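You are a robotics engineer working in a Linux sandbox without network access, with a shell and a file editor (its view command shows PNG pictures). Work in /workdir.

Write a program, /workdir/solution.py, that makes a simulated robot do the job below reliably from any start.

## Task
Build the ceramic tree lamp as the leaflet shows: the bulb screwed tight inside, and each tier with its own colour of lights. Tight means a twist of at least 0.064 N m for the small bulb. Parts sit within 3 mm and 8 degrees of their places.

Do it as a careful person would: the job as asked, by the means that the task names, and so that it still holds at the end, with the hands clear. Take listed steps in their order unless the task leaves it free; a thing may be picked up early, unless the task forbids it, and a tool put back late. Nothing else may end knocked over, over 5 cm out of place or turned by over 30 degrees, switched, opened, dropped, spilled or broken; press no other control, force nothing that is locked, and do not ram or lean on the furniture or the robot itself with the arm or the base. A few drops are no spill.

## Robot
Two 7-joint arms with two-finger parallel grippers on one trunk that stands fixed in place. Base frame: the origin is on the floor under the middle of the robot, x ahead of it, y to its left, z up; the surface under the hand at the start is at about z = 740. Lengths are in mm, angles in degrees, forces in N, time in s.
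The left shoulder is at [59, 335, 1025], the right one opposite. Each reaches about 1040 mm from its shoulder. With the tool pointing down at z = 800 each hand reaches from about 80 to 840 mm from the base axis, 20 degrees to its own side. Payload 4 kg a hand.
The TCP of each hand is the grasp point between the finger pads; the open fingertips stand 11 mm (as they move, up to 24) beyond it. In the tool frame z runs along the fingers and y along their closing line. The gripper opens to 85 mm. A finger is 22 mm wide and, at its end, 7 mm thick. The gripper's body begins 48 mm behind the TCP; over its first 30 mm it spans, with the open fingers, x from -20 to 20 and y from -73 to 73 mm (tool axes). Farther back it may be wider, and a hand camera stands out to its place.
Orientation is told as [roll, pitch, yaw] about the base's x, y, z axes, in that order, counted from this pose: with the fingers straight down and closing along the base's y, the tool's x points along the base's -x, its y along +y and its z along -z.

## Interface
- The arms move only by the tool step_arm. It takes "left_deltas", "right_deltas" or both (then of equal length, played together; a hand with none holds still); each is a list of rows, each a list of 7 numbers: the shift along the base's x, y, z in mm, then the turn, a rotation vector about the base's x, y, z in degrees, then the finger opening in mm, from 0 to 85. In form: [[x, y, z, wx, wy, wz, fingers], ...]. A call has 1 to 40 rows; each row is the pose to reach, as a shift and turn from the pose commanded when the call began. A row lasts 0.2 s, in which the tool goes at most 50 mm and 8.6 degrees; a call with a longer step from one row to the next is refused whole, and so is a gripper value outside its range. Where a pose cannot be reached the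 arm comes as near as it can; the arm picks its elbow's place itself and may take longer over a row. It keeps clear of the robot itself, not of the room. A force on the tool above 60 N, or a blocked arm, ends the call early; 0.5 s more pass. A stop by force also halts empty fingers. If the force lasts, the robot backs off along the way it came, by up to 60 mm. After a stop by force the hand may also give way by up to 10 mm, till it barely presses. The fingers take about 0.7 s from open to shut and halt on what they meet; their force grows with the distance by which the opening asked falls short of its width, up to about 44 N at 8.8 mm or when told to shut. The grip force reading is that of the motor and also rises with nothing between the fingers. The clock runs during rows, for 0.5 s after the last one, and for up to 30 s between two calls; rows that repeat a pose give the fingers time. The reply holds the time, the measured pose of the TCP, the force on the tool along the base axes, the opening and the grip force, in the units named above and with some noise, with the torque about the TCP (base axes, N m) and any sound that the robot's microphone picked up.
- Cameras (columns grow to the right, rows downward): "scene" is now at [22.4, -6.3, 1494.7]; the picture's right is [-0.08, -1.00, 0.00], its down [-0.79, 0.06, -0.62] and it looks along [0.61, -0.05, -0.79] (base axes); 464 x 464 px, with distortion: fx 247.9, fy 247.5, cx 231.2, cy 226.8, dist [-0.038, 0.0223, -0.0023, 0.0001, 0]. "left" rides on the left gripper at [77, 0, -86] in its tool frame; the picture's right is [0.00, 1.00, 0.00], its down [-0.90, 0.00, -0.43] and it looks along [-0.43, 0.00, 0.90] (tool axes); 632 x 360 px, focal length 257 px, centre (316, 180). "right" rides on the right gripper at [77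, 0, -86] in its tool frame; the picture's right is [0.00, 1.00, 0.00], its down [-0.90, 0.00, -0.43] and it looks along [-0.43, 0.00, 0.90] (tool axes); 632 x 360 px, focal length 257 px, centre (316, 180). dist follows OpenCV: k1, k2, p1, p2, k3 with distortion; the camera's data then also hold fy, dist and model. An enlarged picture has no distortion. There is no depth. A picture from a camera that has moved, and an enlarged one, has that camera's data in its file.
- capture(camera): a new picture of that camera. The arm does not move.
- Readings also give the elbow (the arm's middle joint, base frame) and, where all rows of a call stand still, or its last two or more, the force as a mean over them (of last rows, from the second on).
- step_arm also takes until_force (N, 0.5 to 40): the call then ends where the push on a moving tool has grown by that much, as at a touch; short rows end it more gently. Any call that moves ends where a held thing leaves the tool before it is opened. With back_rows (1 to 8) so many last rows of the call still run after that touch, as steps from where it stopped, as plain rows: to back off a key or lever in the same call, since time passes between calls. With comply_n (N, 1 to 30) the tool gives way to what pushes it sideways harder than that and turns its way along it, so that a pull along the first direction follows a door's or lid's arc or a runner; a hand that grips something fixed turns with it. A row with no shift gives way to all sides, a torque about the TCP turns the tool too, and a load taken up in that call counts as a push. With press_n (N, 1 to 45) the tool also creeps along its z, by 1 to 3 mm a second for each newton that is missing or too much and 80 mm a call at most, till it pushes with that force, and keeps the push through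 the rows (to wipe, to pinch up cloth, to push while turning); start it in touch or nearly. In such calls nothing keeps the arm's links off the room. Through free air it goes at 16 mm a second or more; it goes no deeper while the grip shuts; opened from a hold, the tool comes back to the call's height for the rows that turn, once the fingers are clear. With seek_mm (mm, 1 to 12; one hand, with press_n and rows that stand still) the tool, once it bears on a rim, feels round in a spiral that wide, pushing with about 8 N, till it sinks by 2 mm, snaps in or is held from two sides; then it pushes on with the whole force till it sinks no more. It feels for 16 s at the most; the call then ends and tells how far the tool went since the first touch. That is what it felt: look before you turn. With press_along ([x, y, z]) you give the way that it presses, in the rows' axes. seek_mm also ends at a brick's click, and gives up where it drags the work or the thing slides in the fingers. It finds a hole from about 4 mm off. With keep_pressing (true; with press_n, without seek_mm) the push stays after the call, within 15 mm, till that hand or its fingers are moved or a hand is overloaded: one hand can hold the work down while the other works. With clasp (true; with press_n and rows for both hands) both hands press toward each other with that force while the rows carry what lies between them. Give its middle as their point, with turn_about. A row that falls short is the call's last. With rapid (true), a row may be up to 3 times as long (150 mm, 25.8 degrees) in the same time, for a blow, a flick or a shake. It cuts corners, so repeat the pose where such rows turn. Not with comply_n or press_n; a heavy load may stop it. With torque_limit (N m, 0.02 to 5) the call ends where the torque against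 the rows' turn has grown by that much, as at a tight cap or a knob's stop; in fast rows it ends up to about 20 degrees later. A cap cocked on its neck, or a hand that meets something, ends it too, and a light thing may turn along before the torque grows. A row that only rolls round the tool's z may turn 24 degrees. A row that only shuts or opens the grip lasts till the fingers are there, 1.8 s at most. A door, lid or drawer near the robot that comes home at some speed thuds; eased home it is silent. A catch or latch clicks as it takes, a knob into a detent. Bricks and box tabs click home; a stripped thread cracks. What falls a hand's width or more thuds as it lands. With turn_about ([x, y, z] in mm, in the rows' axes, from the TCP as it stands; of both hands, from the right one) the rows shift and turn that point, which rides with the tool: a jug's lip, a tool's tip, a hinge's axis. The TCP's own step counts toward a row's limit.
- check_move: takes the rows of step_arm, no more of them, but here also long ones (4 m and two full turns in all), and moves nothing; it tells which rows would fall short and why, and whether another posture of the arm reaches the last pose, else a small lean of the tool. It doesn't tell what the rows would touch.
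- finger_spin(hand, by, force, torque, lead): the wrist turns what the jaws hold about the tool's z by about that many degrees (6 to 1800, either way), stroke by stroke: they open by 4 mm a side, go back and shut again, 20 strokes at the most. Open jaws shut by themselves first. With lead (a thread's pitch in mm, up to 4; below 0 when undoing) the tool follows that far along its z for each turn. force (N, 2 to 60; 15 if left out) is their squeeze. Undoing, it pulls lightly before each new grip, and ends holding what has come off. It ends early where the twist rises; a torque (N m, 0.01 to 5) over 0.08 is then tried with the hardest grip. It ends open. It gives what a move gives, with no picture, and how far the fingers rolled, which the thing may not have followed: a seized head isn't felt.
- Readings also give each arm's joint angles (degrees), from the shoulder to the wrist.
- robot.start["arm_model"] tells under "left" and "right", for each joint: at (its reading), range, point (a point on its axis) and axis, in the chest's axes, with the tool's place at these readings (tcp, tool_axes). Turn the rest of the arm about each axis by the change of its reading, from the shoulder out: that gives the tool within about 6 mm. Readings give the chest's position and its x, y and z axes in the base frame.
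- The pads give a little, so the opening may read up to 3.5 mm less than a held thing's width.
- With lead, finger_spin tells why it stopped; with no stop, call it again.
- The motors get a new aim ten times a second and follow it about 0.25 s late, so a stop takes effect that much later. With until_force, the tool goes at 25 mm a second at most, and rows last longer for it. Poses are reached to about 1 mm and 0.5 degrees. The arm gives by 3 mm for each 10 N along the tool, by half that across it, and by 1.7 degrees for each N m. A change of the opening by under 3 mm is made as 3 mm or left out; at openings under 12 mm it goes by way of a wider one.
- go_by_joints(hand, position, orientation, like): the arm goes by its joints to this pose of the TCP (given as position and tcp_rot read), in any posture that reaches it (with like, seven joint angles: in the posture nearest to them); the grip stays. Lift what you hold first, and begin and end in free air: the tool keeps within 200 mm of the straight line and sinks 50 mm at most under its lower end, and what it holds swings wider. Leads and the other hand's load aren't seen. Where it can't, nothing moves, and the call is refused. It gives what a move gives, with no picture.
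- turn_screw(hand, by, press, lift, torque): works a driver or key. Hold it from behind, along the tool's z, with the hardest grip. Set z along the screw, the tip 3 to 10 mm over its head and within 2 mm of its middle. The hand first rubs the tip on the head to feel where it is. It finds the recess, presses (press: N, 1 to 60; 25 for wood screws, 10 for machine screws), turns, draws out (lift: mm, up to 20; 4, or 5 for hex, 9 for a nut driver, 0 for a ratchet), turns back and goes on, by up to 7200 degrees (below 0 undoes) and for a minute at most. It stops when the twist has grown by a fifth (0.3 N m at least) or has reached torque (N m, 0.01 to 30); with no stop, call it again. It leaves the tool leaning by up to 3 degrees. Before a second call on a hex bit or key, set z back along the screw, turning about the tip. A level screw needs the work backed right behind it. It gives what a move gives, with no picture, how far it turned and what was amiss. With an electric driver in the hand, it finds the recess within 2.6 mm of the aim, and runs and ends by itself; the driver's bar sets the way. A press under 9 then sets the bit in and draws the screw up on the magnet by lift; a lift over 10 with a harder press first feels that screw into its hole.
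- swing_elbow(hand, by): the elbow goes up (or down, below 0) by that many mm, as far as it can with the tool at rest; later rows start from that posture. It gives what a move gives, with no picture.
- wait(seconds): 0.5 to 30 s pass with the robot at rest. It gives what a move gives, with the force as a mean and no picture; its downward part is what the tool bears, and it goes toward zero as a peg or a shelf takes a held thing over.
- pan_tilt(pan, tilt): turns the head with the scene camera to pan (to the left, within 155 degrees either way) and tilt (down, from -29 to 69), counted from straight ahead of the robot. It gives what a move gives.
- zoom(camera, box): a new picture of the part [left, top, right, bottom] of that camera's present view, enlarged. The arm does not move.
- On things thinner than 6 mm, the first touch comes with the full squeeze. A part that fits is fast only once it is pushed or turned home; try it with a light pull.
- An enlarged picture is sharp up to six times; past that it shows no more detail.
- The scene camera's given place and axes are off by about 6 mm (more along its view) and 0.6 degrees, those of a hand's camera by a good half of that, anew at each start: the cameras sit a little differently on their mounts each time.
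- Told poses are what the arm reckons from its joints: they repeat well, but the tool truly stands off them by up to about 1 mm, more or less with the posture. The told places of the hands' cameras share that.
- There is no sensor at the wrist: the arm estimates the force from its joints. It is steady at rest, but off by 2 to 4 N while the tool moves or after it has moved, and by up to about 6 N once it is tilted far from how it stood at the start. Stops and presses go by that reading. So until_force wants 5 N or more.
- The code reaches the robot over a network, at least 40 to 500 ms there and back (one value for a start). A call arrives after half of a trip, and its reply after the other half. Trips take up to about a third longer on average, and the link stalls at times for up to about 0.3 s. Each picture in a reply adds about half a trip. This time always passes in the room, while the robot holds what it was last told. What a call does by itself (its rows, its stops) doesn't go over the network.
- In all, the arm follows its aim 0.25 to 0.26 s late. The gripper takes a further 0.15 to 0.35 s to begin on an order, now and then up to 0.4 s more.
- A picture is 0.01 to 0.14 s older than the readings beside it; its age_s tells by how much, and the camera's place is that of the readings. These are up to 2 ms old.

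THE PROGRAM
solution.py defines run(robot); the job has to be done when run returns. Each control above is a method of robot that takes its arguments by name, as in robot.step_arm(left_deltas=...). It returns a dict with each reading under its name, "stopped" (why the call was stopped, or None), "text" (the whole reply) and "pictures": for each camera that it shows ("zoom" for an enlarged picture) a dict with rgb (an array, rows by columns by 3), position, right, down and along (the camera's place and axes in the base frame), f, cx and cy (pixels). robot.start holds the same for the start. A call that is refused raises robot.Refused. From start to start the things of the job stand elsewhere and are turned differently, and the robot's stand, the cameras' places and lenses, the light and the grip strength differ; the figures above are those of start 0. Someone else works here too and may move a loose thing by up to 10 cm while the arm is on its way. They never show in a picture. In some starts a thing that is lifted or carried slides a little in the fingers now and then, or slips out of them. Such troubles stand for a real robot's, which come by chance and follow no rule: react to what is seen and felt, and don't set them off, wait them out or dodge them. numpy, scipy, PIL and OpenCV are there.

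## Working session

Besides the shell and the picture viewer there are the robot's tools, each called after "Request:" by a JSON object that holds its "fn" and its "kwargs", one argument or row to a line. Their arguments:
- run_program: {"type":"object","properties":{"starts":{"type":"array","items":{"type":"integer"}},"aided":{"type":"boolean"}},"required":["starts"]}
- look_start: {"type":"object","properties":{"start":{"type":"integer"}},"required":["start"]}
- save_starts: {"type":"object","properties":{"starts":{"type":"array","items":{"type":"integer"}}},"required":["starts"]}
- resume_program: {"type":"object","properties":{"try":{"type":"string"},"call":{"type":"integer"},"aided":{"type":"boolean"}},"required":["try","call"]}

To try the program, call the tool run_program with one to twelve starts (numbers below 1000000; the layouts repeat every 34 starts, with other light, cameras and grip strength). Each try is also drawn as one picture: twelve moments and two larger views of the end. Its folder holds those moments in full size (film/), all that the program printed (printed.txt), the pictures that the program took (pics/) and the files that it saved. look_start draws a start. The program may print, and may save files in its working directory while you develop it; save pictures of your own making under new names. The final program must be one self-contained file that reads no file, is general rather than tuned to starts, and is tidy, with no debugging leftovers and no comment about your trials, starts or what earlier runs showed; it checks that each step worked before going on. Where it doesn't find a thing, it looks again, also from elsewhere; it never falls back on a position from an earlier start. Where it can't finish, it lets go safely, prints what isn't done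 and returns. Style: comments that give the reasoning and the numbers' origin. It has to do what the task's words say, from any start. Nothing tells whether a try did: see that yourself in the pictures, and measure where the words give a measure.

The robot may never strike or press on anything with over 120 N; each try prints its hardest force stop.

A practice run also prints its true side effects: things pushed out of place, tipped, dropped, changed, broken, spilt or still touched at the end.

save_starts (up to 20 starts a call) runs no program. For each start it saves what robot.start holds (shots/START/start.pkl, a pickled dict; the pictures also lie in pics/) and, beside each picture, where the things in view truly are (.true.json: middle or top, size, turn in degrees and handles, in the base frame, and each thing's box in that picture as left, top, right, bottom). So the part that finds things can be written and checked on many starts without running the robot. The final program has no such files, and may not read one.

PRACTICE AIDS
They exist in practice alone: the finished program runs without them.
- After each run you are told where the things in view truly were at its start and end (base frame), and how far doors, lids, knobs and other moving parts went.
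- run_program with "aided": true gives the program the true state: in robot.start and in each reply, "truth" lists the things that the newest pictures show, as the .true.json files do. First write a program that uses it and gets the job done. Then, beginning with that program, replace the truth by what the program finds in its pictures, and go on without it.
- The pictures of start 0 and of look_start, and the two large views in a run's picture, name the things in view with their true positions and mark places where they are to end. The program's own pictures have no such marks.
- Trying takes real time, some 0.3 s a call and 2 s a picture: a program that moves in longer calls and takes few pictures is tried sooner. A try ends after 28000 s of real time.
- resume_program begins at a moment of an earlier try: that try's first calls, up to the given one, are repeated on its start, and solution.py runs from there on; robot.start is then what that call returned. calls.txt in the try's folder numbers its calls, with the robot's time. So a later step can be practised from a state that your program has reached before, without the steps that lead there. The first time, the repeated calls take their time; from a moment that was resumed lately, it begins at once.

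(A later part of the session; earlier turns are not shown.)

```bash
cd /workdir; cat dev/v.py dev/dbg.py dev/sum.py; cat dev/sr.py
```

```text
import sys,pickle,json,glob; sys.path.insert(0,'/workdir/dev')
from PIL import Image
for _f in sorted(glob.glob('/workdir/dev/src/*.py')): exec(compile(open(_f).read(),_f,'exec'))
np.set_printoptions(precision=2,suppress=True,linewidth=200)
def load(f,fix=None):
    p=json.load(open(f.replace('.png','.json'))); p['rgb']=np.array(Image.open(f).convert('RGB')); return View(p,fix or Frame())
def show(ims,cols=3,w=None,out='/workdir/dev/z.png'):
    a=[]
    for x in ims:
        x=np.asarray(x)
        if x.dtype!=np.uint8: x=(np.clip(x,0,1)*255).astype(np.uint8) if x.max()<=1.5 else np.clip(x,0,255).astype(np.uint8)
        x=Image.fromarray(x).convert('RGB')
        a.append(x.resize((w,int(x.height*w/x.width)),Image.LANCZOS) if w else x)
    w=max(x.width for x in a); h=max(x.height for x in a); W=Image.new('RGB',(w*min(cols,len(a)),h*((len(a)+cols-1)//cols)))
    for i,x in enumerate(a): W.paste(x,((i%cols)*w,(i//cols)*h))
    W.save(out)
def overlay(v,pieces,im=None,col=(255,0,255)):
    im=v.rgb.copy() if im is None else im
    for pc in pieces: cv2.polylines(im,[cv2.convexHull((v.project(pc)*16).astype(np.int32))],True,col,1,cv2.LINE_AA,4)
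    return im
def offline(view,white=None):
    B=Bench.__new__(Bench); B.loose=[];B.tree=[];B.arms=[]; B.centre=view.at_height(view.size/2,790); view.white=white_of(view.rgb) if white is None else white; B.take_in_fixtures(view); return B
class FakeArm(Arm):
    def __init__(s,side):
        s.side=side; s.sign=1 if side=='left' else -1; s.shoulder=np.array([59.,335*s.sign,1025]); s.fix=Frame(); s.grip=40; s.load=None; s.white=1
def offline(view,white=None):
    B=Worker.__new__(Worker); B.loose=[];B.tree=[];B.arms=[FakeArm('left'),FakeArm('right')]; B.busy=None; B.centre=view.at_height(view.size/2,790); view.white=white_of(view.rgb) if white is None else white; B.take_in_fixtures(view); B.survey(view)
    B.table=ConvexHull(np.vstack([B.leaflet[:2],*B.tray.pieces,*(t.pose.p for t in B.loose)])[:,:2]).equations; return B
def dplan(p):
    if p is None: return 'NONE'
    pl=p.goal*(p.thing.pose.inverse()*p.grasp); a=turn_and_lean(p.grasp); b=turn_and_lean(pl); return f"{p.thing.kind[:3]}:{p.arm.side[0]}{p.cost:.1f} w{p.width:.0f}+{p.spread:.0f} t{wrap(a[0]-p.arm.outward(p.grasp.p)):.0f} l{a[1]:.0f} > t{wrap(b[0]-p.arm.outward(pl.p)):.0f} l{b[1]:.0f}"
def layout(s):
    d=pickle.load(open(f'/workdir/dev/lay{s}.pkl','rb')); B=Worker.__new__(Worker); B.tree=[]; B.arms=[FakeArm('left'),FakeArm('right')]; B.busy=None
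    B.loose=[Thing(k,Frame(p,R)) for k,p,R in d['loose']]; B.tray=Thing('tray',Frame(*d['tray'])); B.leaflet,B.backdrop,B.table,B.centre=d['leaflet'],d['backdrop'],d['table'],d['centre']; return B
def records(run):
    for d in pickle.load(open(f'/workdir/runs/{run}/data.pkl','rb')):
        v=View(d['view'],Frame(*d['fix']),d['white']); v.tag=d['tag']; v.hand=Frame(*d['hand']); v.opening=d['opening']
        v.load=d['load'] and Thing(d['load'][0],Frame(*d['load'][1:])); v.held=v.load and Thing(v.load.kind,v.hand*v.load.pose); v.tree=[Thing(k,Frame(p,R)) for k,p,R in d['tree']]
        v.paint(v.hidden,v.hand(box_corners(hand_boxes(round(v.opening))[:8])),1,wider=0.012*v.f)
        yield v
def crop(v,im,pts,size=(200,300)):
    uv=v.project(pts); m=(uv.min(0)+uv.max(0))/2; s=size[1]/np.ptp(uv[:,1])
    return cv2.warpAffine(im,np.array([[s,0,size[0]/2-s*m[0]],[0,s,size[1]/2-s*m[1]]]),size)
def unpack(t): return t and Thing(t[0],Frame(t[1],t[2]))
def recs(run,which=None):
    D=pickle.load(open(f'/workdir/runs/{run}/recs.pkl','rb'))
    for d in D['recs']:
        if which is not None and d['n'] not in which and d['tag'] not in which: continue
        v=View(dict(d['view'],rgb=np.array(Image.open(f"/workdir/runs/{run}/rec/{d['n']}.jpg"))),white=d['white']); v.camera=Frame(*d['camera'])
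        v.n,v.tag,v.info,v.opening,v.side,v.run=d['n'],d['tag'],d['info'],d['opening'],d['side'],run
        v.things=[unpack(t) for t in d['things']]; v.load=unpack(d['load'])
        B=Builder.__new__(Builder); B.arms=[FakeArm('left'),FakeArm('right')]; B.failures=[]; B.busy=None
        B.tree,B.loose,B.tray=[unpack(t) for t in d['tree']],[unpack(t) for t in d['loose']],unpack(d['tray'])
        for k in ('leaflet','backdrop','table','centre','colours','switch'): setattr(B,k,D[k])
        v.B=B
        if d['hand']:
            v.hand=Frame(*d['hand']); v.paint(v.hidden,v.hand(box_corners(hand_boxes(round(v.opening))[:8])),1,wider=0.012*v.f)
            v.arm=B.busy=B.arms[d['side']=='right']; v.arm.aim=v.hand; v.arm.load=v.load; v.arm.grip=0 if v.load else v.opening; v.arm.fix=(v.hand*CAMERA).inverse()*v.camera
        yield v
def rec(*a): pass
def say(*a): print(*a)
def drawn(v,things=None):
    im=overlay(v,[p for t in (v.things if things is None else things) for p in t.pieces if (t.middle-v.camera.p)@v.camera.R[:,2]>40])
    cv2.putText(im,f'{v.run} #{v.n} {v.tag}',(4,16),0,.55,(255,255,255),2); cv2.putText(im,f'{v.run} #{v.n} {v.tag}',(4,16),0,.55,(0,0,0)); return im
def pic(f):
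    p=json.load(open(f.replace('.png','.json'))); p['rgb']=np.array(Image.open(f).convert('RGB')); return p
def mosaic(run,nth=0):
    fs=sorted(glob.glob(f'/workdir/runs/{run}/pics/*.png')); i=[k for k,f in enumerate(fs) if f.endswith('scene.png')][1+nth]
    tiles=[pic(f) for f in fs[i+1:i+10]]; first,width=tiles[0],len(tiles[0]['rgb']); margin=int(.9*width)
    large=View(dict(first,rgb=np.zeros((width+2*margin,)*2+(3,),np.uint8),cx=first['cx']+margin,cy=first['cy']+margin),white=white_of(pic(fs[2])['rgb']))
    for tile in map(View,tiles[::-1]):
        ratio=large.f/tile.f; cv2.warpAffine(tile.rgb,np.c_[ratio*np.eye(2),large.middle-ratio*tile.middle],tuple(large.size),large.rgb,borderMode=cv2.BORDER_TRANSPARENT)
    return large


# ---- DEV helpers
import sys,pickle,time,os
np.set_printoptions(precision=1,suppress=True,linewidth=200)
DEV=dict(calls=0,recs=[],t0=time.time())
def fmt(x):
    if isinstance(x,(float,np.floating)): return f'{x:.2f}'
    if isinstance(x,np.ndarray): return '['+' '.join(f'{v:.1f}' for v in x.ravel())+']'
    if isinstance(x,(tuple,list)): return '('+' '.join(map(fmt,x))+')'
    return str(x)
def say(*a):
    print(f"{DEV['link'].readings['time']:5.0f}" if 'link' in DEV else '',*map(fmt,a))
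def begin(robot):
    sys.stdout=open('log.txt','w',buffering=1); os.makedirs('rec',exist_ok=True)
    init=Link.__init__
    def i2(s,r): init(s,r); DEV['link']=s
    Link.__init__=i2
    call=Link.call
    def c2(s,control,**k):
        r=call(s,control,**k); DEV['calls']+=1
        for l in r['text'].split('\n'):
            if 'heard' in l: say('   HEARD',l)
        if r.get('stopped') and 'until_force' not in k and control!='finger_spin': say('   STOP',control,r['stopped'])
        return r
    Link.call=c2
def pack(t): return (t.kind,t.pose.p,t.pose.R)
def rec(tag,arm,v,B,things,*info):
    n=len(DEV['recs']); say(f'  #{n}',tag,*info)
    cv2.imwrite(f'rec/{n}.jpg',v.rgb[:,:,::-1],[cv2.IMWRITE_JPEG_QUALITY,95,cv2.IMWRITE_JPEG_SAMPLING_FACTOR,cv2.IMWRITE_JPEG_SAMPLING_FACTOR_444])
    DEV['recs'].append(dict(n=n,tag=tag,view=dict(position=v.told.p,right=v.told.R[:,0],down=v.told.R[:,1],along=v.told.R[:,2],f=v.f,cx=v.middle[0]+.5,cy=v.middle[1]+.5),
        camera=(v.camera.p,v.camera.R),white=v.white,side=arm and arm.side,hand=arm and (arm.pose.p,arm.pose.R),opening=arm and arm.opening,load=arm and arm.load and pack(arm.load),
        things=[pack(t) for t in things],tree=[pack(t) for t in B.tree],loose=[pack(t) for t in B.loose],tray=pack(B.tray),info=fmt(info)))
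    pickle.dump(dict(recs=DEV['recs'],leaflet=B.leaflet,backdrop=B.backdrop,table=getattr(B,'table',None),centre=B.centre,colours=B.colours,switch=B.switch),open('recs.pkl','wb'))
def truth(B,name):
    T=B.link.readings.get('truth') or []; T=T['things'] if isinstance(T,dict) else T
    return [{k:t[k] for k in ('centre','yaw','tilt','foot_top_z') if k in t} for t in T if name in t['name']]
def txt(B,arm=None):
    other={'left':'right','right':'left'}.get((arm or B.busy or B.arms[0]).side)
    return ' | '.join(l for l in B.link.readings['text'].split('\n') if not any(k in l for k in ('joint angles','elbow:','chest','head pan','truth',other+'_','time:')))
def finish(B):
    say('END real',time.time()-DEV['t0'],'cpu',time.process_time())
    if B.tree and B.steps_left():
        try:
            v=B.head_look(np.vstack([t.skin for t in B.tree])); rec('end',None,v,B,[])
        except Exception as e: say('no end picture',e)
def checkpoint(B):
    def flat(x):
        if isinstance(x,Frame): return ('F',x.p,x.R)
        if isinstance(x,Thing): return ('T',x.kind,flat(x.pose))
        if isinstance(x,Arm): return ('A',x.side)
        if isinstance(x,list): return ('L',[flat(y) for y in x])
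        if isinstance(x,tuple): return ('U',[flat(y) for y in x])
        return ('V',x)
    st=dict(B={k:flat(v) for k,v in B.__dict__.items() if k not in('link','arms')},arms=[{k:flat(v) for k,v in a.__dict__.items() if k!='link'} for a in B.arms],model=B.link.robot.start.get('arm_model'))
    os.makedirs('cp',exist_ok=True); pickle.dump(st,open(f"cp/{DEV['calls']}.pkl",'wb')); say('== step',B.steps_left()[0],'after call',DEV['calls'])
def resumed(robot):
    import base64
    st=pickle.loads(base64.b64decode(RESUME)); B=Builder.__new__(Builder); B.link=Link(robot); B.arms=[Arm.__new__(Arm),Arm.__new__(Arm)]
    def full(x):
        k=x[0]
        return Frame(x[1],x[2]) if k=='F' else Thing(x[1],full(x[2])) if k=='T' else B.arms[x[1]=='right'] if k=='A' else [full(y) for y in x[1]] if k=='L' else tuple(full(y) for y in x[1]) if k=='U' else x[1]
    for a,d in zip(B.arms,st['arms']): a.link=B.link; a.__dict__.update({k:full(v) for k,v in d.items()})
    B.__dict__.update(DEFAULTS); B.__dict__.update({k:full(v) for k,v in st['B'].items()}); B.clear_the_view=lambda:None; DEV['calls']=RESUME_CALL
    return B
RESUME=None; DEFAULTS={}
# sum.py RUNPREFIX : short digest of logs
import sys,glob,re
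for f in sorted(glob.glob(f'/workdir/runs/{sys.argv[1]}*/log.txt')):
    L=open(f).read().split('\n'); out=[]; step=''
    for i,l in enumerate(L):
        if '== step' in l: step=l.split()[3]+'@'+l.split()[-1]
        m=re.search(r'hover (\S+) \[(.*?)\] \[(.*?)\]',l)
        if m:
            d=[float(x) for x in m[2].split()]; r=[float(x) for x in m[3].split()]
            if float(m[1])<.5 or max(map(abs,d))>2.2 or max(map(abs,r))>1.5: out.append(f'{step} {l[6:70].strip()}')
        m=re.search(r'(gripped) (\S+) ',l)
        if m and float(m[2])<.5: out.append(f'{step} {l[6:50].strip()}')
        m=re.search(r'#(\d+) placed (\S+) (\S+)',l)
        if m and float(m[2])<.65: out.append(f'{step} {l[6:80].strip()}')
        if 'feel' in l and '[0.0 0.0 0.0] stop' not in l: out.append(f'{step} feel {l.split("]")[0].split("[")[1]} {l.split(" [")[-2].split()[-1]}')
        if any(k in l for k in ('Trying','Given up','HEARD','STOP','unseen','search','unscrew','mouth2 None')): out.append(f'{step} {l.strip()[:130]}')
        if ' end ' in l and '()' not in l: out.append(l)
        if 'take ' in l and float(re.search(r'(left|right) (\S+)',l)[2])>8.5: out.append(f'{step} {l[6:60]}')
    end=[l for l in L if 'END' in l]
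    print(f.split('/')[-2],'BUILT' if 'The lamp is built.' in L else 'NOT BUILT',end[0] if end else 'CRASH', 'stopovers',sum('stopover' in l for l in L),'cal',[l.split()[-1][:4] for l in L if 'calibration' in l])
    for o in out[:int(sys.argv[2]) if len(sys.argv)>2 else 14]: print('    ',o)
# sr.py cols w run n n n [run n n ...] : recorded views with overlays -> z.png
from v import *
cols,w=int(sys.argv[1]),int(sys.argv[2]); ims=[]; run=None
for a in sys.argv[3:]:
    if '_start' in a: run=a
    else: ims+=[drawn(v) for v in recs(run,[int(a) if a.isdigit() else a])]
show(ims,cols,w)
```

```bash
cd /workdir/dev; python3 sr.py 3 520 025_start230 7 8 9 10 22 23 24 26 31; cat src/e_find.py
```

```text
# ---------------------------------------------------------------- finding things in a picture

def find_tray(view, near):
    """The tray by its twelve holes.  The wide hole for the bulb tells its ends apart."""
    def wide_hole(pose):
        hole, rim = (view.sample(view.pale, pose(TRAY_BULB_HOLE + circle(r))[None]).mean() for r in (4, 14))
        return 3 * max(0.0, 1 - hole / max(rim, 1))

    pose, holes = find_pattern(view, standing((*near[:2], TRAY_TOP)), 450, TRAY_HOLE, TRAY_HOLES, wide_hole)
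    return pose if len(holes) >= 5 else None


def find_leaflet(view):
    """The leaflet's corners (foot left, foot right, top right, top left): it is the white
    patch with the most green drawn on it, and stands on the table, leaning back."""
    white, green = view.mask('white'), view.mask('green')
    outlines, _ = cv2.findContours(white, cv2.RETR_EXTERNAL, cv2.CHAIN_APPROX_NONE)
    outlines = [o for o in outlines if cv2.contourArea(o) > 0.02 * white.size]
    if not outlines:
        return None
    points = max(outlines, key=lambda o: green[cv2.drawContours(0 * white, [o], 0, 1, cv2.FILLED) > 0].sum())
    points = np.c_[points[:, 0], np.ones(len(points))]
    sides = []
    for _ in range(4):              # the longest straight runs; other white things may touch it
        lines = np.cross(points[::10], np.roll(points, -120, 0)[::10])
        lines /= np.maximum(np.hypot(*lines[:, :2].T), 1e-9)[:, None]
        on = np.abs(lines @ points.T) < 2.5
        run = points[on[on.sum(1).argmax()], :2]
        du, dv, u, v = cv2.fitLine(run.astype(np.float32), cv2.DIST_HUBER, 0, 0.01, 0.01)[:, 0]
        line = np.array([dv, -du, du * v - dv * u])
        sides.append((line, run.mean(0)))
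        points = points[np.abs(points @ line) > 8]
    (top, _), *rest, (foot, _) = sorted(sides, key=lambda side: side[1][1])
    left, right = (line for line, _ in sorted(rest, key=lambda side: side[1][0]))
    uv = np.cross([foot, foot, top, top], [left, right, right, left])
    uv = uv[:, :2] / uv[:, 2:]
    feet = view.at_height(uv[:2], TABLE)
    along = feet[1] - feet[0]
    up = np.cross(np.cross(*view.rays(uv[[0, 3]])), np.cross(*view.rays(uv[[1, 2]])))    # where the sides meet
    normal = np.cross(along, up)
    rays = view.rays(uv)
    corners = view.camera.p + rays * ((feet[0] - view.camera.p) @ normal / (rays @ normal))[:, None]
    return corners if 200 < norm(along) < 500 and 100 < corners[2:, 2].mean() - TABLE < 450 else None


def read_colours(view, corners):
    """The colours of the lights for the large, medium and small tier.  The leaflet has a heading
    and three rows of four steps; steps 4, 6 and 8 show the new lights in their upper half."""
    def amount(colour, step):
        row, column = divmod(step - 1, 4)
        across, down = np.meshgrid(0.02 + 0.24 * (column + np.linspace(0.1, 0.98, 80)),
                                   0.105 + 0.29 * (row + np.linspace(0, 0.6, 50)))
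        points = corners[3] + across[..., None] * (corners[2] - corners[3]) + down[..., None] * (corners[0] - corners[3])
        return int(view.sample(masks[colour], points).sum())

    masks = {colour: view.mask(colour) for colour in LIGHTS}
    return max(itertools.permutations(LIGHTS), key=lambda order: sum(map(amount, order, (4, 6, 8))))


def fit_on_level(view, mask, thing):
    """Fits a part's outline by sliding and turning it on its level.  Returns the part and the overlap."""
    pose, pivot = thing.pose, thing.middle
    turns = thing.kind == 'star' or pose.tilt > 20
    pieces = thing.shape.pieces[:3] if thing.kind in TIERS else thing.shape.pieces
    if thing.kind in ('star', 'bulb', *LIGHTS) and pose.tilt < 20 and pose.p[2] > TABLE + 4:
        pieces = pieces[1:]                             # its stem or thread is in a hole

    def pose_of(x):
        R = about('z', x[2] if turns else 0)
        return Frame(pivot + (x[0], x[1], 0) + R @ (pose.p - pivot), R @ pose.R)

    pose, overlap = fit_outline(view, mask, pieces, pose_of, np.array([15.0, 15.0, 30.0][:3 if turns else 2]))
    return Thing(thing.kind, pose), overlap


def identify(view, mask, uv, kinds, tray):
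    """Which of these kinds of part shows at a pixel, and how it rests on the table or the tray.
    Returns the part and how well its outline overlaps the mask."""
    def resting(kind, R, level):
        shape = SHAPES[kind]
        foot = level - (np.vstack(shape.pieces) @ R[2]).min()
        offset = R[:, 2] * shape.height * (0.6 if kind in ('star', *LIGHTS) else 0.4 if kind in TIERS else 0.5)
        return Thing(kind, Frame(view.at_height(uv, foot + offset[2]) - offset, R))

    def trial(kind, R):
        thing = resting(kind, R, TABLE)
        over_tray = resting(kind, R, TRAY_TOP - STEM * (thing.pose.tilt < 20))
        if kind in ('star', 'bulb', *LIGHTS) and np.all(np.abs(tray.inverse()(over_tray.middle)[:2]) < (185, 40)):
            thing = over_tray
        return fit_on_level(view, mask, thing)

    upright = [trial(kind, about('z', tray.yaw + way)) for kind in kinds if kind != 'bulb'
               for way in ((0, 60, 120) if kind == 'star' else (0,))]
    thing, overlap = max(upright, key=lambda fit: fit[1], default=(None, 0.0))
    if thing and thing.kind == 'star' and norm(tray(TRAY_STAR_HOLE) - thing.pose(STEM * UP)) < 10:
        return Thing('star', standing(tray(TRAY_STAR_HOLE) - STEM * UP, thing.pose.yaw)), max(overlap, 0.7)
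    if overlap < 0.85:
        fallen = [trial(kind, about('z', way) @ SHAPES[kind].fallen) for kind in kinds
                  if SHAPES[kind].fallen is not None for way in range(0, 360, 60)]
        other, better = max(fallen, key=lambda fit: fit[1], default=(None, 0.0))
        if better > overlap + 0.08:
            return other, better
    return thing, overlap


def fit_tier(view, kind, near, within):
    """A level tier by the holes of its sockets."""
    pattern = SHAPES[kind].holes
    pose, holes = find_pattern(view, standing(near.p + pattern[0, 2] * UP), SHAPES[kind].radius + within, HOLE,
                               pattern, lambda pose: 1 - norm(pose.p - near.p) / within)
    if pose is None or norm(pose.p - near.p) > within:
        return None
    return standing(pose.p, near.yaw + wrap(pose.yaw - near.yaw, 90))


def fit_base(view, near, within):
    """The base by its dark socket or, with the bulb in that, by its rim."""
    top = find_hole(view, standing(near.p + 46 * UP), SOCKET, within)
    if top is not None:
        return turn_of_base(view, standing(top - 46 * UP, near.yaw))
    rim = fit_ring(view, standing(near.p + 20 * UP), 60.5, dark_inside=False)
    return None if rim is None else turn_of_base(view, standing(rim - 20 * UP, near.yaw))


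def turn_of_base(view, near):
    """The base's pose with its turn set right, but for quarter turns, by the faint edges of its square boss."""
    top = near.p + 46 * UP
    along, out = np.meshgrid(np.linspace(-17, 17, 35), np.arange(18, 28, 0.4))
    side = np.stack([out, along, 0 * out], -1)

    def edges(yaw):
        levels = [view.sample(view.pale, standing(top, yaw + 90 * k)(side)) for k in range(4)]
        return sum(np.abs(np.median(level[2:] - level[:-2], axis=1)).max() for level in levels)

    yaws = np.arange(-45, 45)
    scores = np.array([edges(near.yaw + yaw) for yaw in yaws])
    peak = np.maximum(scores - (scores.max() + np.median(scores)) / 2, 0)
    return standing(near.p, near.yaw + np.angle(peak @ np.exp(4j * np.radians(yaws)), deg=True) / 4)


def fit_tip(view, near, within):
    """The tip by the hole in its white cap.  Eight lobes give its turn but for 45 degrees; the square
    recess underneath lies as the square in that hole does, which has green slivers along its sides."""
    top = find_hole(view, standing(near.p + 42 * UP), CAP_HOLE, within)
    if top is None:
        return None
    ways = circle(1, count=96)

    def wave(image, middle, radii, count):
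        ring = view.sample(image, middle + ways * radii[:, None, None]).mean(0)
        return np.angle(ring @ (ways[:, :2] @ (1, 1j)) ** count, deg=True) / count

    r, g, b = view.channels
    lobes = wave((view.mask('green') == 1).astype(np.float32), top - 39 * UP, np.linspace(22, 28, 13), 8)
    square = wave((g - r) / (g + r + 30), top - 0.5 * UP, np.linspace(2.8, 3.8, 6), 4)
    return standing(top - 42 * UP, square + wrap(lobes - square, 45))


def fit_exactly(view, thing, within):
    """A part's pose by its holes or else by its edges, or None.  A light's colour is guide enough."""
    if thing.kind in ('bulb', 'star'):
        axes = about('z', bearing(thing.pose.R[:, 2]) if thing.pose.tilt > 20 else thing.pose.yaw)
        pose, fit = fit_by_edges(view, thing, axes, [(-6, 6), (-2.4, 2.4), (0, 0), (0, 0), (0, 0), (-4, 4)])
        return pose if fit > 0.5 else None
    if thing.kind in LIGHTS:
        return None
    if thing.kind in TIERS:
        return fit_tier(view, thing.kind, thing.pose, within)
    return (fit_base if thing.kind == 'base' else fit_tip)(view, thing.pose, within)


def shows_switch(view, side):
    """Whether the base has its black switch on this frame's x axis; None if that wall faces away."""
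    def wall(angles):
        return side(np.array([[62 * heading(angle) + z * UP for angle in angles] for z in (8, 9, 10, 11)]))

    switch, beside = wall(range(-4, 4)), wall((-17, -15, -13, 11, 13, 15))
    if unit(view.camera.p - switch[0, 4]) @ side.R[:, 0] < 0.1 or not view.shows(beside).all():
        return None
    return bool(np.median(view.sample(view.pale, switch)) < 0.45 * np.median(view.sample(view.pale, beside)))


def nudged(thing, axes, x):
    """The part's pose, shifted along the axes by x[:3] and turned about them, at its grip, by x[3:]."""
    pivot, R = thing.pose(thing.shape.grip * UP), turned(axes @ x[3:])
    return Frame(pivot + axes @ x[:3] + R @ (thing.pose.p - pivot), R @ thing.pose.R)


def fit_by_holes(view, thing, axes, spread):
    """Nudges a tier or the tip, by about `spread`, onto its holes, which a picture gives to
    about 0.25.  Returns the pose and how many holes were seen."""
    found = [(hole, find_hole(view, standing(thing.pose(hole)), thing.shape.bore, 8)) for hole in thing.shape.holes]
    found = [(hole, view.project(seen)) for hole, seen in found if seen is not None]

    def misses(x):
        pose = nudged(thing, axes, x)
        off = [(view.project(pose(hole)) - uv) / view.scale(pose(hole)) for hole, uv in found]
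        return np.r_[np.ravel(off) / 0.25, x / spread]

    return nudged(thing, axes, least_squares(misses, np.zeros(6), loss='soft_l1').x), len(found)


def fit_by_edges(view, thing, axes, ranges):
    """Nudges a small part within the six ranges till its outline lies on the picture's edges: these parts
    mirror what is round them, so their colour is no exact guide.  Returns the pose and the fit, 0 to 1."""
    x = np.zeros(6)
    coarse = [np.arange(low, high + 0.01, step) for (low, high), step in zip(ranges, (0.3, 0.3, 0.3, 2, 2, 2))]
    fine = [np.linspace(-0.75, 0.75, 7) * (steps[1] - steps[0]) if len(steps) > 1 else [0] for steps in coarse]
    for steps in (coarse, fine):
        pose = nudged(thing, axes, x)
        points, normals = contour(view, Thing(thing.kind, pose).pieces, 0.7)
        seen = view.shows(points)
        if seen.sum() < 20:
            return thing.pose, 0.0
        points, normals = pose.inverse()(points[seen]), normals[seen]
        shifts, turns = (x[i:i + 3] + np.array(list(itertools.product(*steps[i:i + 3]))) for i in (0, 3))
        fits = np.array([edge_strength(view, nudged(thing, axes, np.r_[0, 0, 0, turn])(points)
                                       + (shifts @ axes.T)[:, None], normals) for turn in turns])
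        # Parts seldom turn in the fingers, so a turn has to fit plainly better.
        i, j = np.unravel_index((fits - 0.02 * np.abs(turns).sum(1, keepdims=True)).argmax(), fits.shape)
        x = np.r_[shifts[j], turns[i]]
    return nudged(thing, axes, x), float(fits[i, j])
```

View /workdir/dev/z.png

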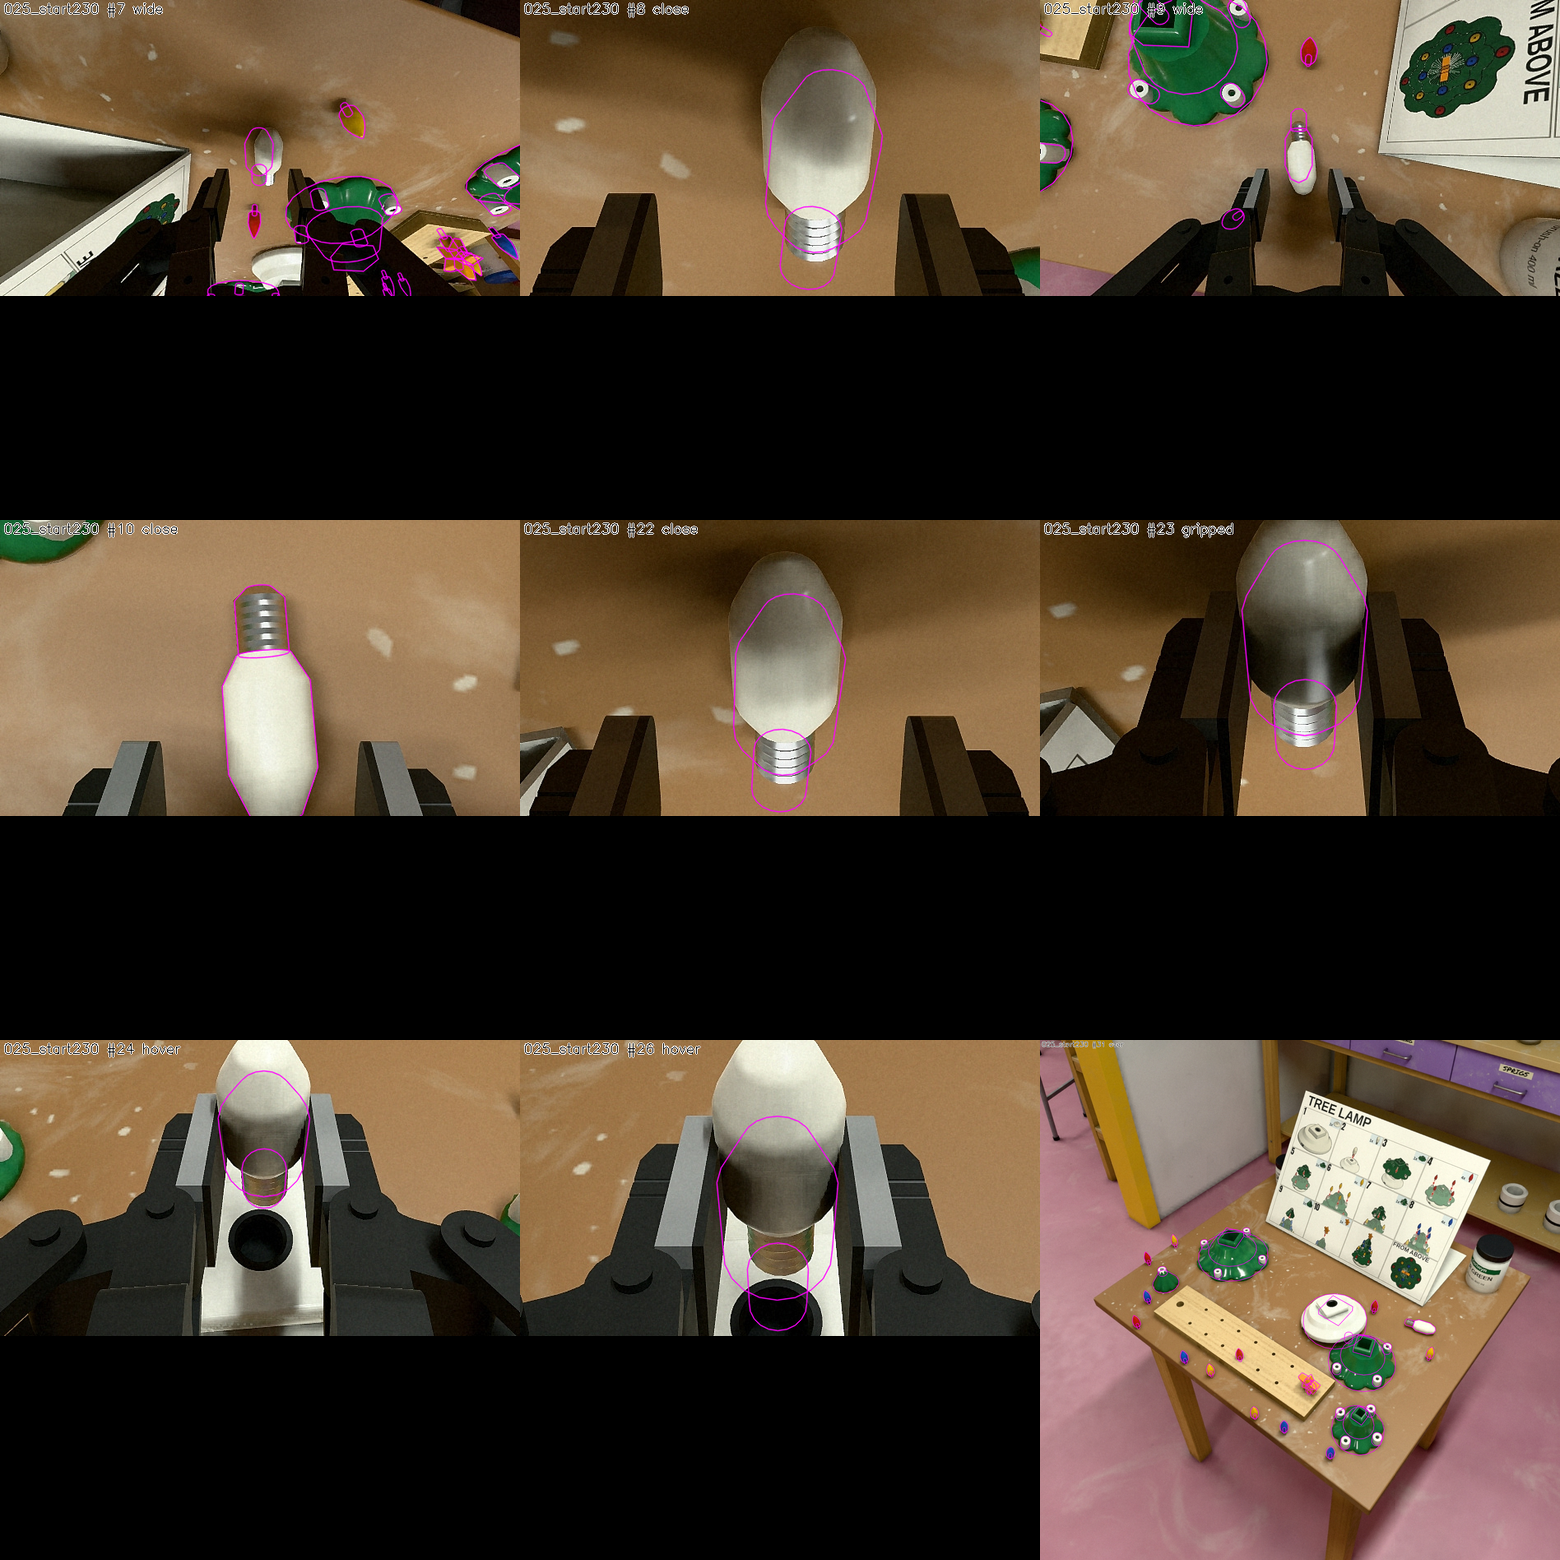

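```bash
cd /workdir/dev; python3 sr.py 2 760 025_start230 2 32 25 28; grep -n "base \[" ../runs/025_start230/log.txt | cut -c1-80 | awk 'NR%4==1' | head -20; tail -30 ../runs/025_start230/log.txt | cut -c1-200; cat src/b_view.py
```

```text
8:  111   #2 base [683.4 -51.9 740.0] -130.48
125:  507   #50 base [636.1 -129.2 740.0] -163.10
189:  726   #74 base [635.8 -129.3 740.0] -163.11
253:  955   #98 base [635.9 -129.0 740.0] -163.12
317: 1180   #122 base [635.6 -128.9 740.0] -162.96
381: 1401   #146 base [636.1 -129.1 740.0] -162.94
445: 1621   #170 base [635.9 -129.2 740.0] -163.00
509: 1837   #194 base [635.8 -129.0 740.0] -162.95
573: 2045   #218 base [635.9 -129.0 740.0] -162.94
637: 2269   #242 base [635.8 -129.2 740.0] -163.01
788: 2737   #273 base [642.2 -51.5 740.0] -158.12
 2837 TROUBLE ([703.1 32.1 807.8] 0.00)
 2873   #277 over 18
 2873 == step bulb after call 1823
Trying again: no hand can bring the bulb to its place.
 2873 TROUBLE None
 2873   #278 over 18
 2873 == step bulb after call 1833
Trying again: no hand can bring the bulb to its place.
 2873 TROUBLE None
 2873   #279 over 18
 2873 == step bulb after call 1843
Trying again: no hand can bring the bulb to its place.
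 2873 TROUBLE None
 2873   #280 over 18
 2873 == step bulb after call 1853
Trying again: no hand can bring the bulb to its place.
 2873 TROUBLE None
 2873   #281 over 18
 2873 == step bulb after call 1863
Trying again: no hand can bring the bulb to its place.
 2873 TROUBLE None
 2873   #282 over 18
 2873 == step bulb after call 1873
Trying again: no hand can bring the bulb to its place.
 2873 TROUBLE None
 2873   #283 over 18
 2873 == step bulb after call 1883
Given up: no hand can bring the bulb to its place.  Not on the lamp: bulb, large tier, red light, red light, red light, red light, medium tier, yellow light, yellow light, yellow light, yellow light, 
 2873 END real 2136.94 cpu 837.57
 2873   #284 end

# ---------------------------------------------------------------- pictures

Bore = collections.namedtuple('Bore', 'radius cap', defaults=(0.0,))     # a round hole; the radius of a pale cap round it
UNKNOWN = 2                         # in a mask: neither the colour nor its absence can be seen here


def white_of(rgb):
    """A camera's colour cast, from the palest pixels that are not burnt out: the leaflet and the base."""
    pixels = rgb.reshape(-1, 3).astype(np.float32)
    pixels = pixels[pixels.max(1) < 253]
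    white = pixels[pixels.min(1) >= np.percentile(pixels.min(1), 98.5)].mean(0)
    return white / white[1]


class View:
    """A picture without distortion and the camera that took it, which truly sits at `fix` in its told frame."""

    def __init__(self, picture, fix=Frame(), white=1.0):
        self.rgb, self.white = np.asarray(picture['rgb']), white
        self.size = np.array(self.rgb.shape[1::-1])
        self.told = Frame(picture['position'], np.array([picture[k] for k in ('right', 'down', 'along')]).T)
        self.camera = self.told * fix
        self.f = float(picture['f'])
        self.middle = np.array([picture['cx'], picture['cy']]) - 0.5        # pixel 0 spans 0 to 1
        self.hidden = np.zeros(self.rgb.shape[:2], np.uint8)                # what the hand covers

    def project(self, points):
        seen = (np.asarray(points, float) - self.camera.p) @ self.camera.R
        return self.f * seen[..., :2] / np.maximum(seen[..., 2:], 1) + self.middle

    def rays(self, uv):
        uv = (np.asarray(uv, float) - self.middle) / self.f
        return np.concatenate([uv, np.ones_like(uv[..., :1])], -1) @ self.camera.R.T

    def at_height(self, uv, z):
        rays = self.rays(uv)
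        return self.camera.p + rays * (z - self.camera.p[2]) / np.minimum(rays[..., 2:], -1e-3)

    def scale(self, point):
        """Pixels to the mm at that point."""
        return self.f / max(1.0, (point - self.camera.p) @ self.camera.R[:, 2])

    def shows(self, points):
        uv = self.project(points)
        inside = np.all((uv > 0) & (uv < self.size - 1), axis=-1)
        u, v = np.moveaxis(np.clip(uv, 0, self.size - 1).astype(int), -1, 0)
        return inside & (self.hidden[v, u] == 0)

    def sample(self, image, points):
        """The image's values at a two-dimensional array of points."""
        return cv2.remap(image, self.project(points).astype(np.float32), None, cv2.INTER_LINEAR)

    def tint(self, points):
        """The middling colour at a two-dimensional array of points, with green as 1."""
        colour = np.median(self.sample(self.rgb, points)[self.shows(points)], axis=0)
        return colour / colour[1]

    def paint(self, image, pieces, value, wider=0):
        """Paints the outlines of convex pieces into an image of the picture's size."""
        for piece in pieces:
            ahead = (piece - self.camera.p) @ self.camera.R[:, 2] - 25      # what is nearer than 25 is cut off
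            if ahead.max() <= 0:
                continue
            cuts = [(piece[i] * ahead[j] - piece[j] * ahead[i]) / (ahead[j] - ahead[i])
                    for i in np.flatnonzero(ahead <= 0) for j in np.flatnonzero(ahead > 0)]
            outline = cv2.convexHull(self.project(np.vstack([piece[ahead > 0], *cuts])).astype(np.int32))
            cv2.fillConvexPoly(image, outline, value)
            if wider:
                cv2.polylines(image, [outline], True, value, 2 * int(wider) + 1)

    def channels(self):
        return np.moveaxis(cv2.GaussianBlur(self.rgb.astype(np.float32), (0, 0), 0.8) / self.white, 2, 0) + 2

    def pale(self):
        """Bright for white and for wood, dark for holes and strong colours."""
        return np.ascontiguousarray(np.minimum(self.channels[0], self.channels[1]))

    def slopes(self):
        """The relative change of each colour from pixel to pixel, along u and along v."""
        levels = cv2.GaussianBlur(np.log(self.rgb.astype(np.float32) + 20), (0, 0), 1.3)
        return np.gradient(levels, axis=1), np.gradient(levels, axis=0)

    def mask(self, colour):
        """Where the picture has this colour.  The bounds are ratios, which shade hardly changes,
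        and lie midway between the parts' colours and those of the table and the tray."""
        r, g, b = self.channels
        bright = np.percentile(r[::4, ::4], 85)
        found = {'red': lambda: (r > 2.1 * g) & (r > 2.3 * b) & (r > 0.2 * bright),
                 'blue': lambda: (b > 1.4 * g) & (b > 1.5 * r) & (b > 0.12 * bright),
                 'yellow': lambda: (g > 0.5 * r) & (g < r) & (((r + g) / 2 - 2 * b > 0.28 * bright)
                                                              | (g < 0.74 * r) & (b < 0.39 * r) & (r > 0.8 * bright)),
                 'green': lambda: (g > 1.2 * r) & (g > 1.15 * b) & (g > 0.07 * bright),
                 'white': lambda: (b > 0.78 * r) & (abs(g - r) < 0.16 * g) & (g > 0.6 * bright)}[colour]()
        return np.where(self.hidden, UNKNOWN, found).astype(np.uint8)


def plane_grid(frame, half, step):
    """Points on a square in the frame's xy plane: rows along y, columns along x."""
    line = np.arange(-round(half / step), round(half / step) + 1) * step
    x, y = np.meshgrid(line, line)
    return frame(np.stack([x, y, 0 * x], -1))


def hole_map(view, grid, step, radius):
    """How much each point of the grid looks like a dark hole with a pale rim all round, 0 to 1."""
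    flat = view.sample(view.pale, grid)
    reach = math.ceil(1.9 * radius / step)
    y, x = np.mgrid[-reach:reach + 1, -reach:reach + 1] * step
    rim = (np.hypot(x, y) > 1.3 * radius) & (np.hypot(x, y) < 1.9 * radius)

    def mean(region):
        return cv2.filter2D(flat, -1, region.astype(np.float32) / region.sum())

    rims = np.min([mean(rim & (side >= 0)) for side in (x, -x, y, -y)], axis=0)
    return np.maximum(rims - mean(np.hypot(x, y) < 0.85 * radius), 0) / (rims + 25) * view.shows(grid)


def fit_ring(view, frame, radius, dark_inside=True):
    """The middle of a round edge near the frame's origin and in its xy plane, or None."""
    span = min(0.4 * radius, 6)
    ways, radii = circle(1, count=48), radius + np.linspace(-span, span, 41)
    middle = np.zeros(3)
    for _ in range(3):
        spokes = frame(middle + ways[:, None] * radii[:, None])
        rise = np.gradient(cv2.GaussianBlur(view.sample(view.pale, spokes), (7, 1), 0), axis=1)
        rise *= 1 if dark_inside else -1
        edge = radii[rise.argmax(1)]
        usable = (rise.max(1) > 0.25 * np.percentile(rise.max(1), 75)) & view.shows(spokes).all(1)
        terms, slop = np.c_[ways[:, :2], np.ones(48)], 0.1 * span + 0.3 / view.scale(frame.p)
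        weight = usable * 1.0
        for width in (6, 4, 2, 1, 1):
            x, y, size = np.linalg.lstsq(terms * weight[:, None], edge * weight, rcond=None)[0]
            miss = np.abs(terms @ (x, y, size) - edge)
            weight = usable / (1 + (miss / (width * slop)) ** 2)
        middle = middle + (x, y, 0)
    if np.mean(usable & (miss < 1.5 * slop)) < 0.6 or abs(size - radius) > 0.55 * span:
        return None
    return frame(middle)


def find_hole(view, frame, bore, within):
    """The middle of a dark round hole up to `within` from the frame's origin, or None."""
    step = bore.radius / 5
    grid = plane_grid(frame, within + 2 * bore.radius, step)
    score = hole_map(view, grid, step, bore.radius) * (np.linalg.norm(grid - frame.p, axis=-1) <= within)
    if score.max() < 0.25:
        return None
    rough = Frame(grid.reshape(-1, 3)[score.argmax()], frame.R)
    middle = fit_ring(view, rough, bore.radius)
    if middle is None and bore.cap:                 # a glint may wipe out the hole's edge
        middle = fit_ring(view, rough, bore.cap, dark_inside=False)
    return middle


def fit_outline(view, mask, pieces, pose_of, spread):
    """Fits the outline of convex pieces to a mask.  pose_of(x) is their pose for the unknowns
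    x, which are expected within `spread` of 0.  Returns the pose and the overlap, 0 to 1."""
    first = pose_of(np.zeros(len(spread)))
    corners = view.project(first(np.vstack(pieces)))
    span = np.ptp(corners, axis=0).max()
    low = np.maximum(corners.min(0) - 0.3 * span, 0).astype(int)
    high = np.minimum(corners.max(0) + 0.3 * span, view.size).astype(int)
    if (high - low).min() < 4:
        return first, 0.0
    cell = max(1.0, span / 48)                      # 48 cells along the thing are plenty
    size = np.maximum(2, (high - low) / cell).astype(int)
    seen, hidden = (cv2.resize((mask[low[1]:high[1], low[0]:high[0]] == value).astype(np.float32), tuple(size),
                               interpolation=cv2.INTER_AREA) for value in (1, UNKNOWN))
    cells = (np.argwhere(hidden < 0.2)[:, ::-1] + 0.5) * (high - low) / size + low - 0.5

    def depth(pose):
        """How far each cell lies outside the outline, in cells."""
        nearest = np.full(len(cells), np.inf)
        for piece in pieces:
            uv = view.project(pose(piece))
            hull = uv[cv2.convexHull(uv.astype(np.float32), returnPoints=False)[:, 0]]
            sides = np.roll(hull, -1, 0) - hull
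            normals = sides[:, ::-1] * (1, -1) / np.maximum(np.hypot(*sides.T), 1e-9)[:, None]
            nearest = np.minimum(nearest, (cells @ normals.T - (hull * normals).sum(1)).max(1))
        return nearest / cell

    if len(cells) < 20:
        return first, 0.0
    x = np.zeros(len(spread))
    for blur in (3.0, 0.8):
        soft = cv2.GaussianBlur(seen, (0, 0), blur) / (cv2.GaussianBlur(1 - hidden, (0, 0), blur) + 1e-3)
        soft = soft[hidden < 0.2]
        x = least_squares(lambda x: np.r_[0.5 - 0.5 * np.tanh(0.85 * depth(pose_of(x)) / blur) - soft, x / spread],
                          x, x_scale=spread, max_nfev=12, ftol=1e-3).x
    inside, seen = depth(pose_of(x)) < 0, seen[hidden < 0.2]
    return pose_of(x), float(seen[inside].sum() / max(inside.sum() + seen[~inside].sum(), 12))


def contour(view, pieces, spacing):
    """Points along the joint outline of convex pieces, with its normals in the picture."""
    hulls = [piece[cv2.convexHull(view.project(piece).astype(np.float32), returnPoints=False)[:, 0]] for piece in pieces]
    outlines = [view.project(hull).astype(np.float32) for hull in hulls]
    points, normals = [], []
    for hull, outline in zip(hulls, outlines):
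        ring = np.vstack([hull, hull[:1]])
        length = np.r_[0, np.cumsum(np.linalg.norm(np.diff(view.project(ring), axis=0), axis=1))]
        steps = np.arange(0, length[-1], spacing * view.scale(hull[0]))
        here, ahead = (np.array([np.interp(steps + k, length, axis) for axis in ring.T]).T for k in (0, 1))
        for point, uv, onward in zip(here, view.project(here), view.project(ahead)):
            if all(cv2.pointPolygonTest(other, tuple(uv), True) < -1 for other in outlines if other is not outline):
                points.append(point)
                normals.append(unit(onward - uv)[::-1] * (1, -1))
    return np.array(points), np.array(normals)


def edge_strength(view, points, normals):
    """How well each row of points lies on edges with these normals, 0 to 1; hidden points count as 0.3."""
    along_u, along_v = (view.sample(slope, points) for slope in view.slopes)
    across = np.linalg.norm(along_u * normals[:, :1] + along_v * normals[:, 1:], axis=-1)
    along = np.linalg.norm(along_v * normals[:, :1] - along_u * normals[:, 1:], axis=-1)
    strength = np.maximum(across - along, 0)
    return np.where(view.shows(points), strength / (strength + 0.06), 0.3).mean(-1)


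def find_pattern(view, frame, half, bore, pattern, merit):
    """Looks for a pattern of dark holes up to `half` from the frame, in its xy plane.  Of the
    poses that fit, the one with the most holes plus merit(pose) wins.  Returns it, fitted to the
    holes' exact middles, and those by their number in the pattern; or None and no holes."""
    step = bore.radius / 4
    grid = plane_grid(frame, half, step)
    score = hole_map(view, grid, step, bore.radius)
    spots = grid[(score > 0.3) & (score == cv2.dilate(score, np.ones((13, 13), np.uint8)))]
    apart = cdist(pattern, pattern)
    pitch = apart[apart > 0].min()
    best, pose = 0, None
    for i, j in np.argwhere(abs(cdist(spots, spots) - pitch) < 1 + 0.04 * pitch):
        for k, m in np.argwhere(abs(apart - pitch) < 0.1) if i < j else ():
            R = about('z', bearing(spots[j] - spots[i]) - bearing(pattern[m] - pattern[k]))
            trial = Frame((spots[i] + spots[j] - R @ (pattern[k] + pattern[m])) / 2, R)
            value = np.exp(-(cdist(trial(pattern), spots).min(1) / 5) ** 2).sum()
            if value + 3 > best and (value := value + merit(trial)) > best:
                best, pose = value, trial
    if pose is None:
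        return None, {}
    holes = {k: find_hole(view, standing(p), bore, 5) for k, p in enumerate(pose(pattern))}
    holes = {k: p for k, p in holes.items() if p is not None}
    if len(holes) < 2:
        return None, {}
    model, seen = pattern[list(holes)], np.array(list(holes.values()))
    a, b = (points[:, :2] @ (1, 1j) for points in (model - model.mean(0), seen - seen.mean(0)))
    R = about('z', np.angle(np.vdot(a, b), deg=True))
    return Frame(seen.mean(0) - R @ model.mean(0), R), holes


def blobs(mask, least):
    """The connected parts of a mask with at least that many pixels, as (u, v) lists, largest first."""
    count, labels, stats, _ = cv2.connectedComponentsWithStats(mask)
    large = sorted((i for i in range(1, count) if stats[i, 4] >= least), key=lambda i: -stats[i, 4])
    return [np.argwhere(labels == i)[:, ::-1] for i in large]


def filled(mask):
    """The mask without its holes."""
    outlines, _ = cv2.findContours(mask, cv2.RETR_EXTERNAL, cv2.CHAIN_APPROX_SIMPLE)
    return cv2.drawContours(np.zeros_like(mask), outlines, -1, 1, cv2.FILLED)
```

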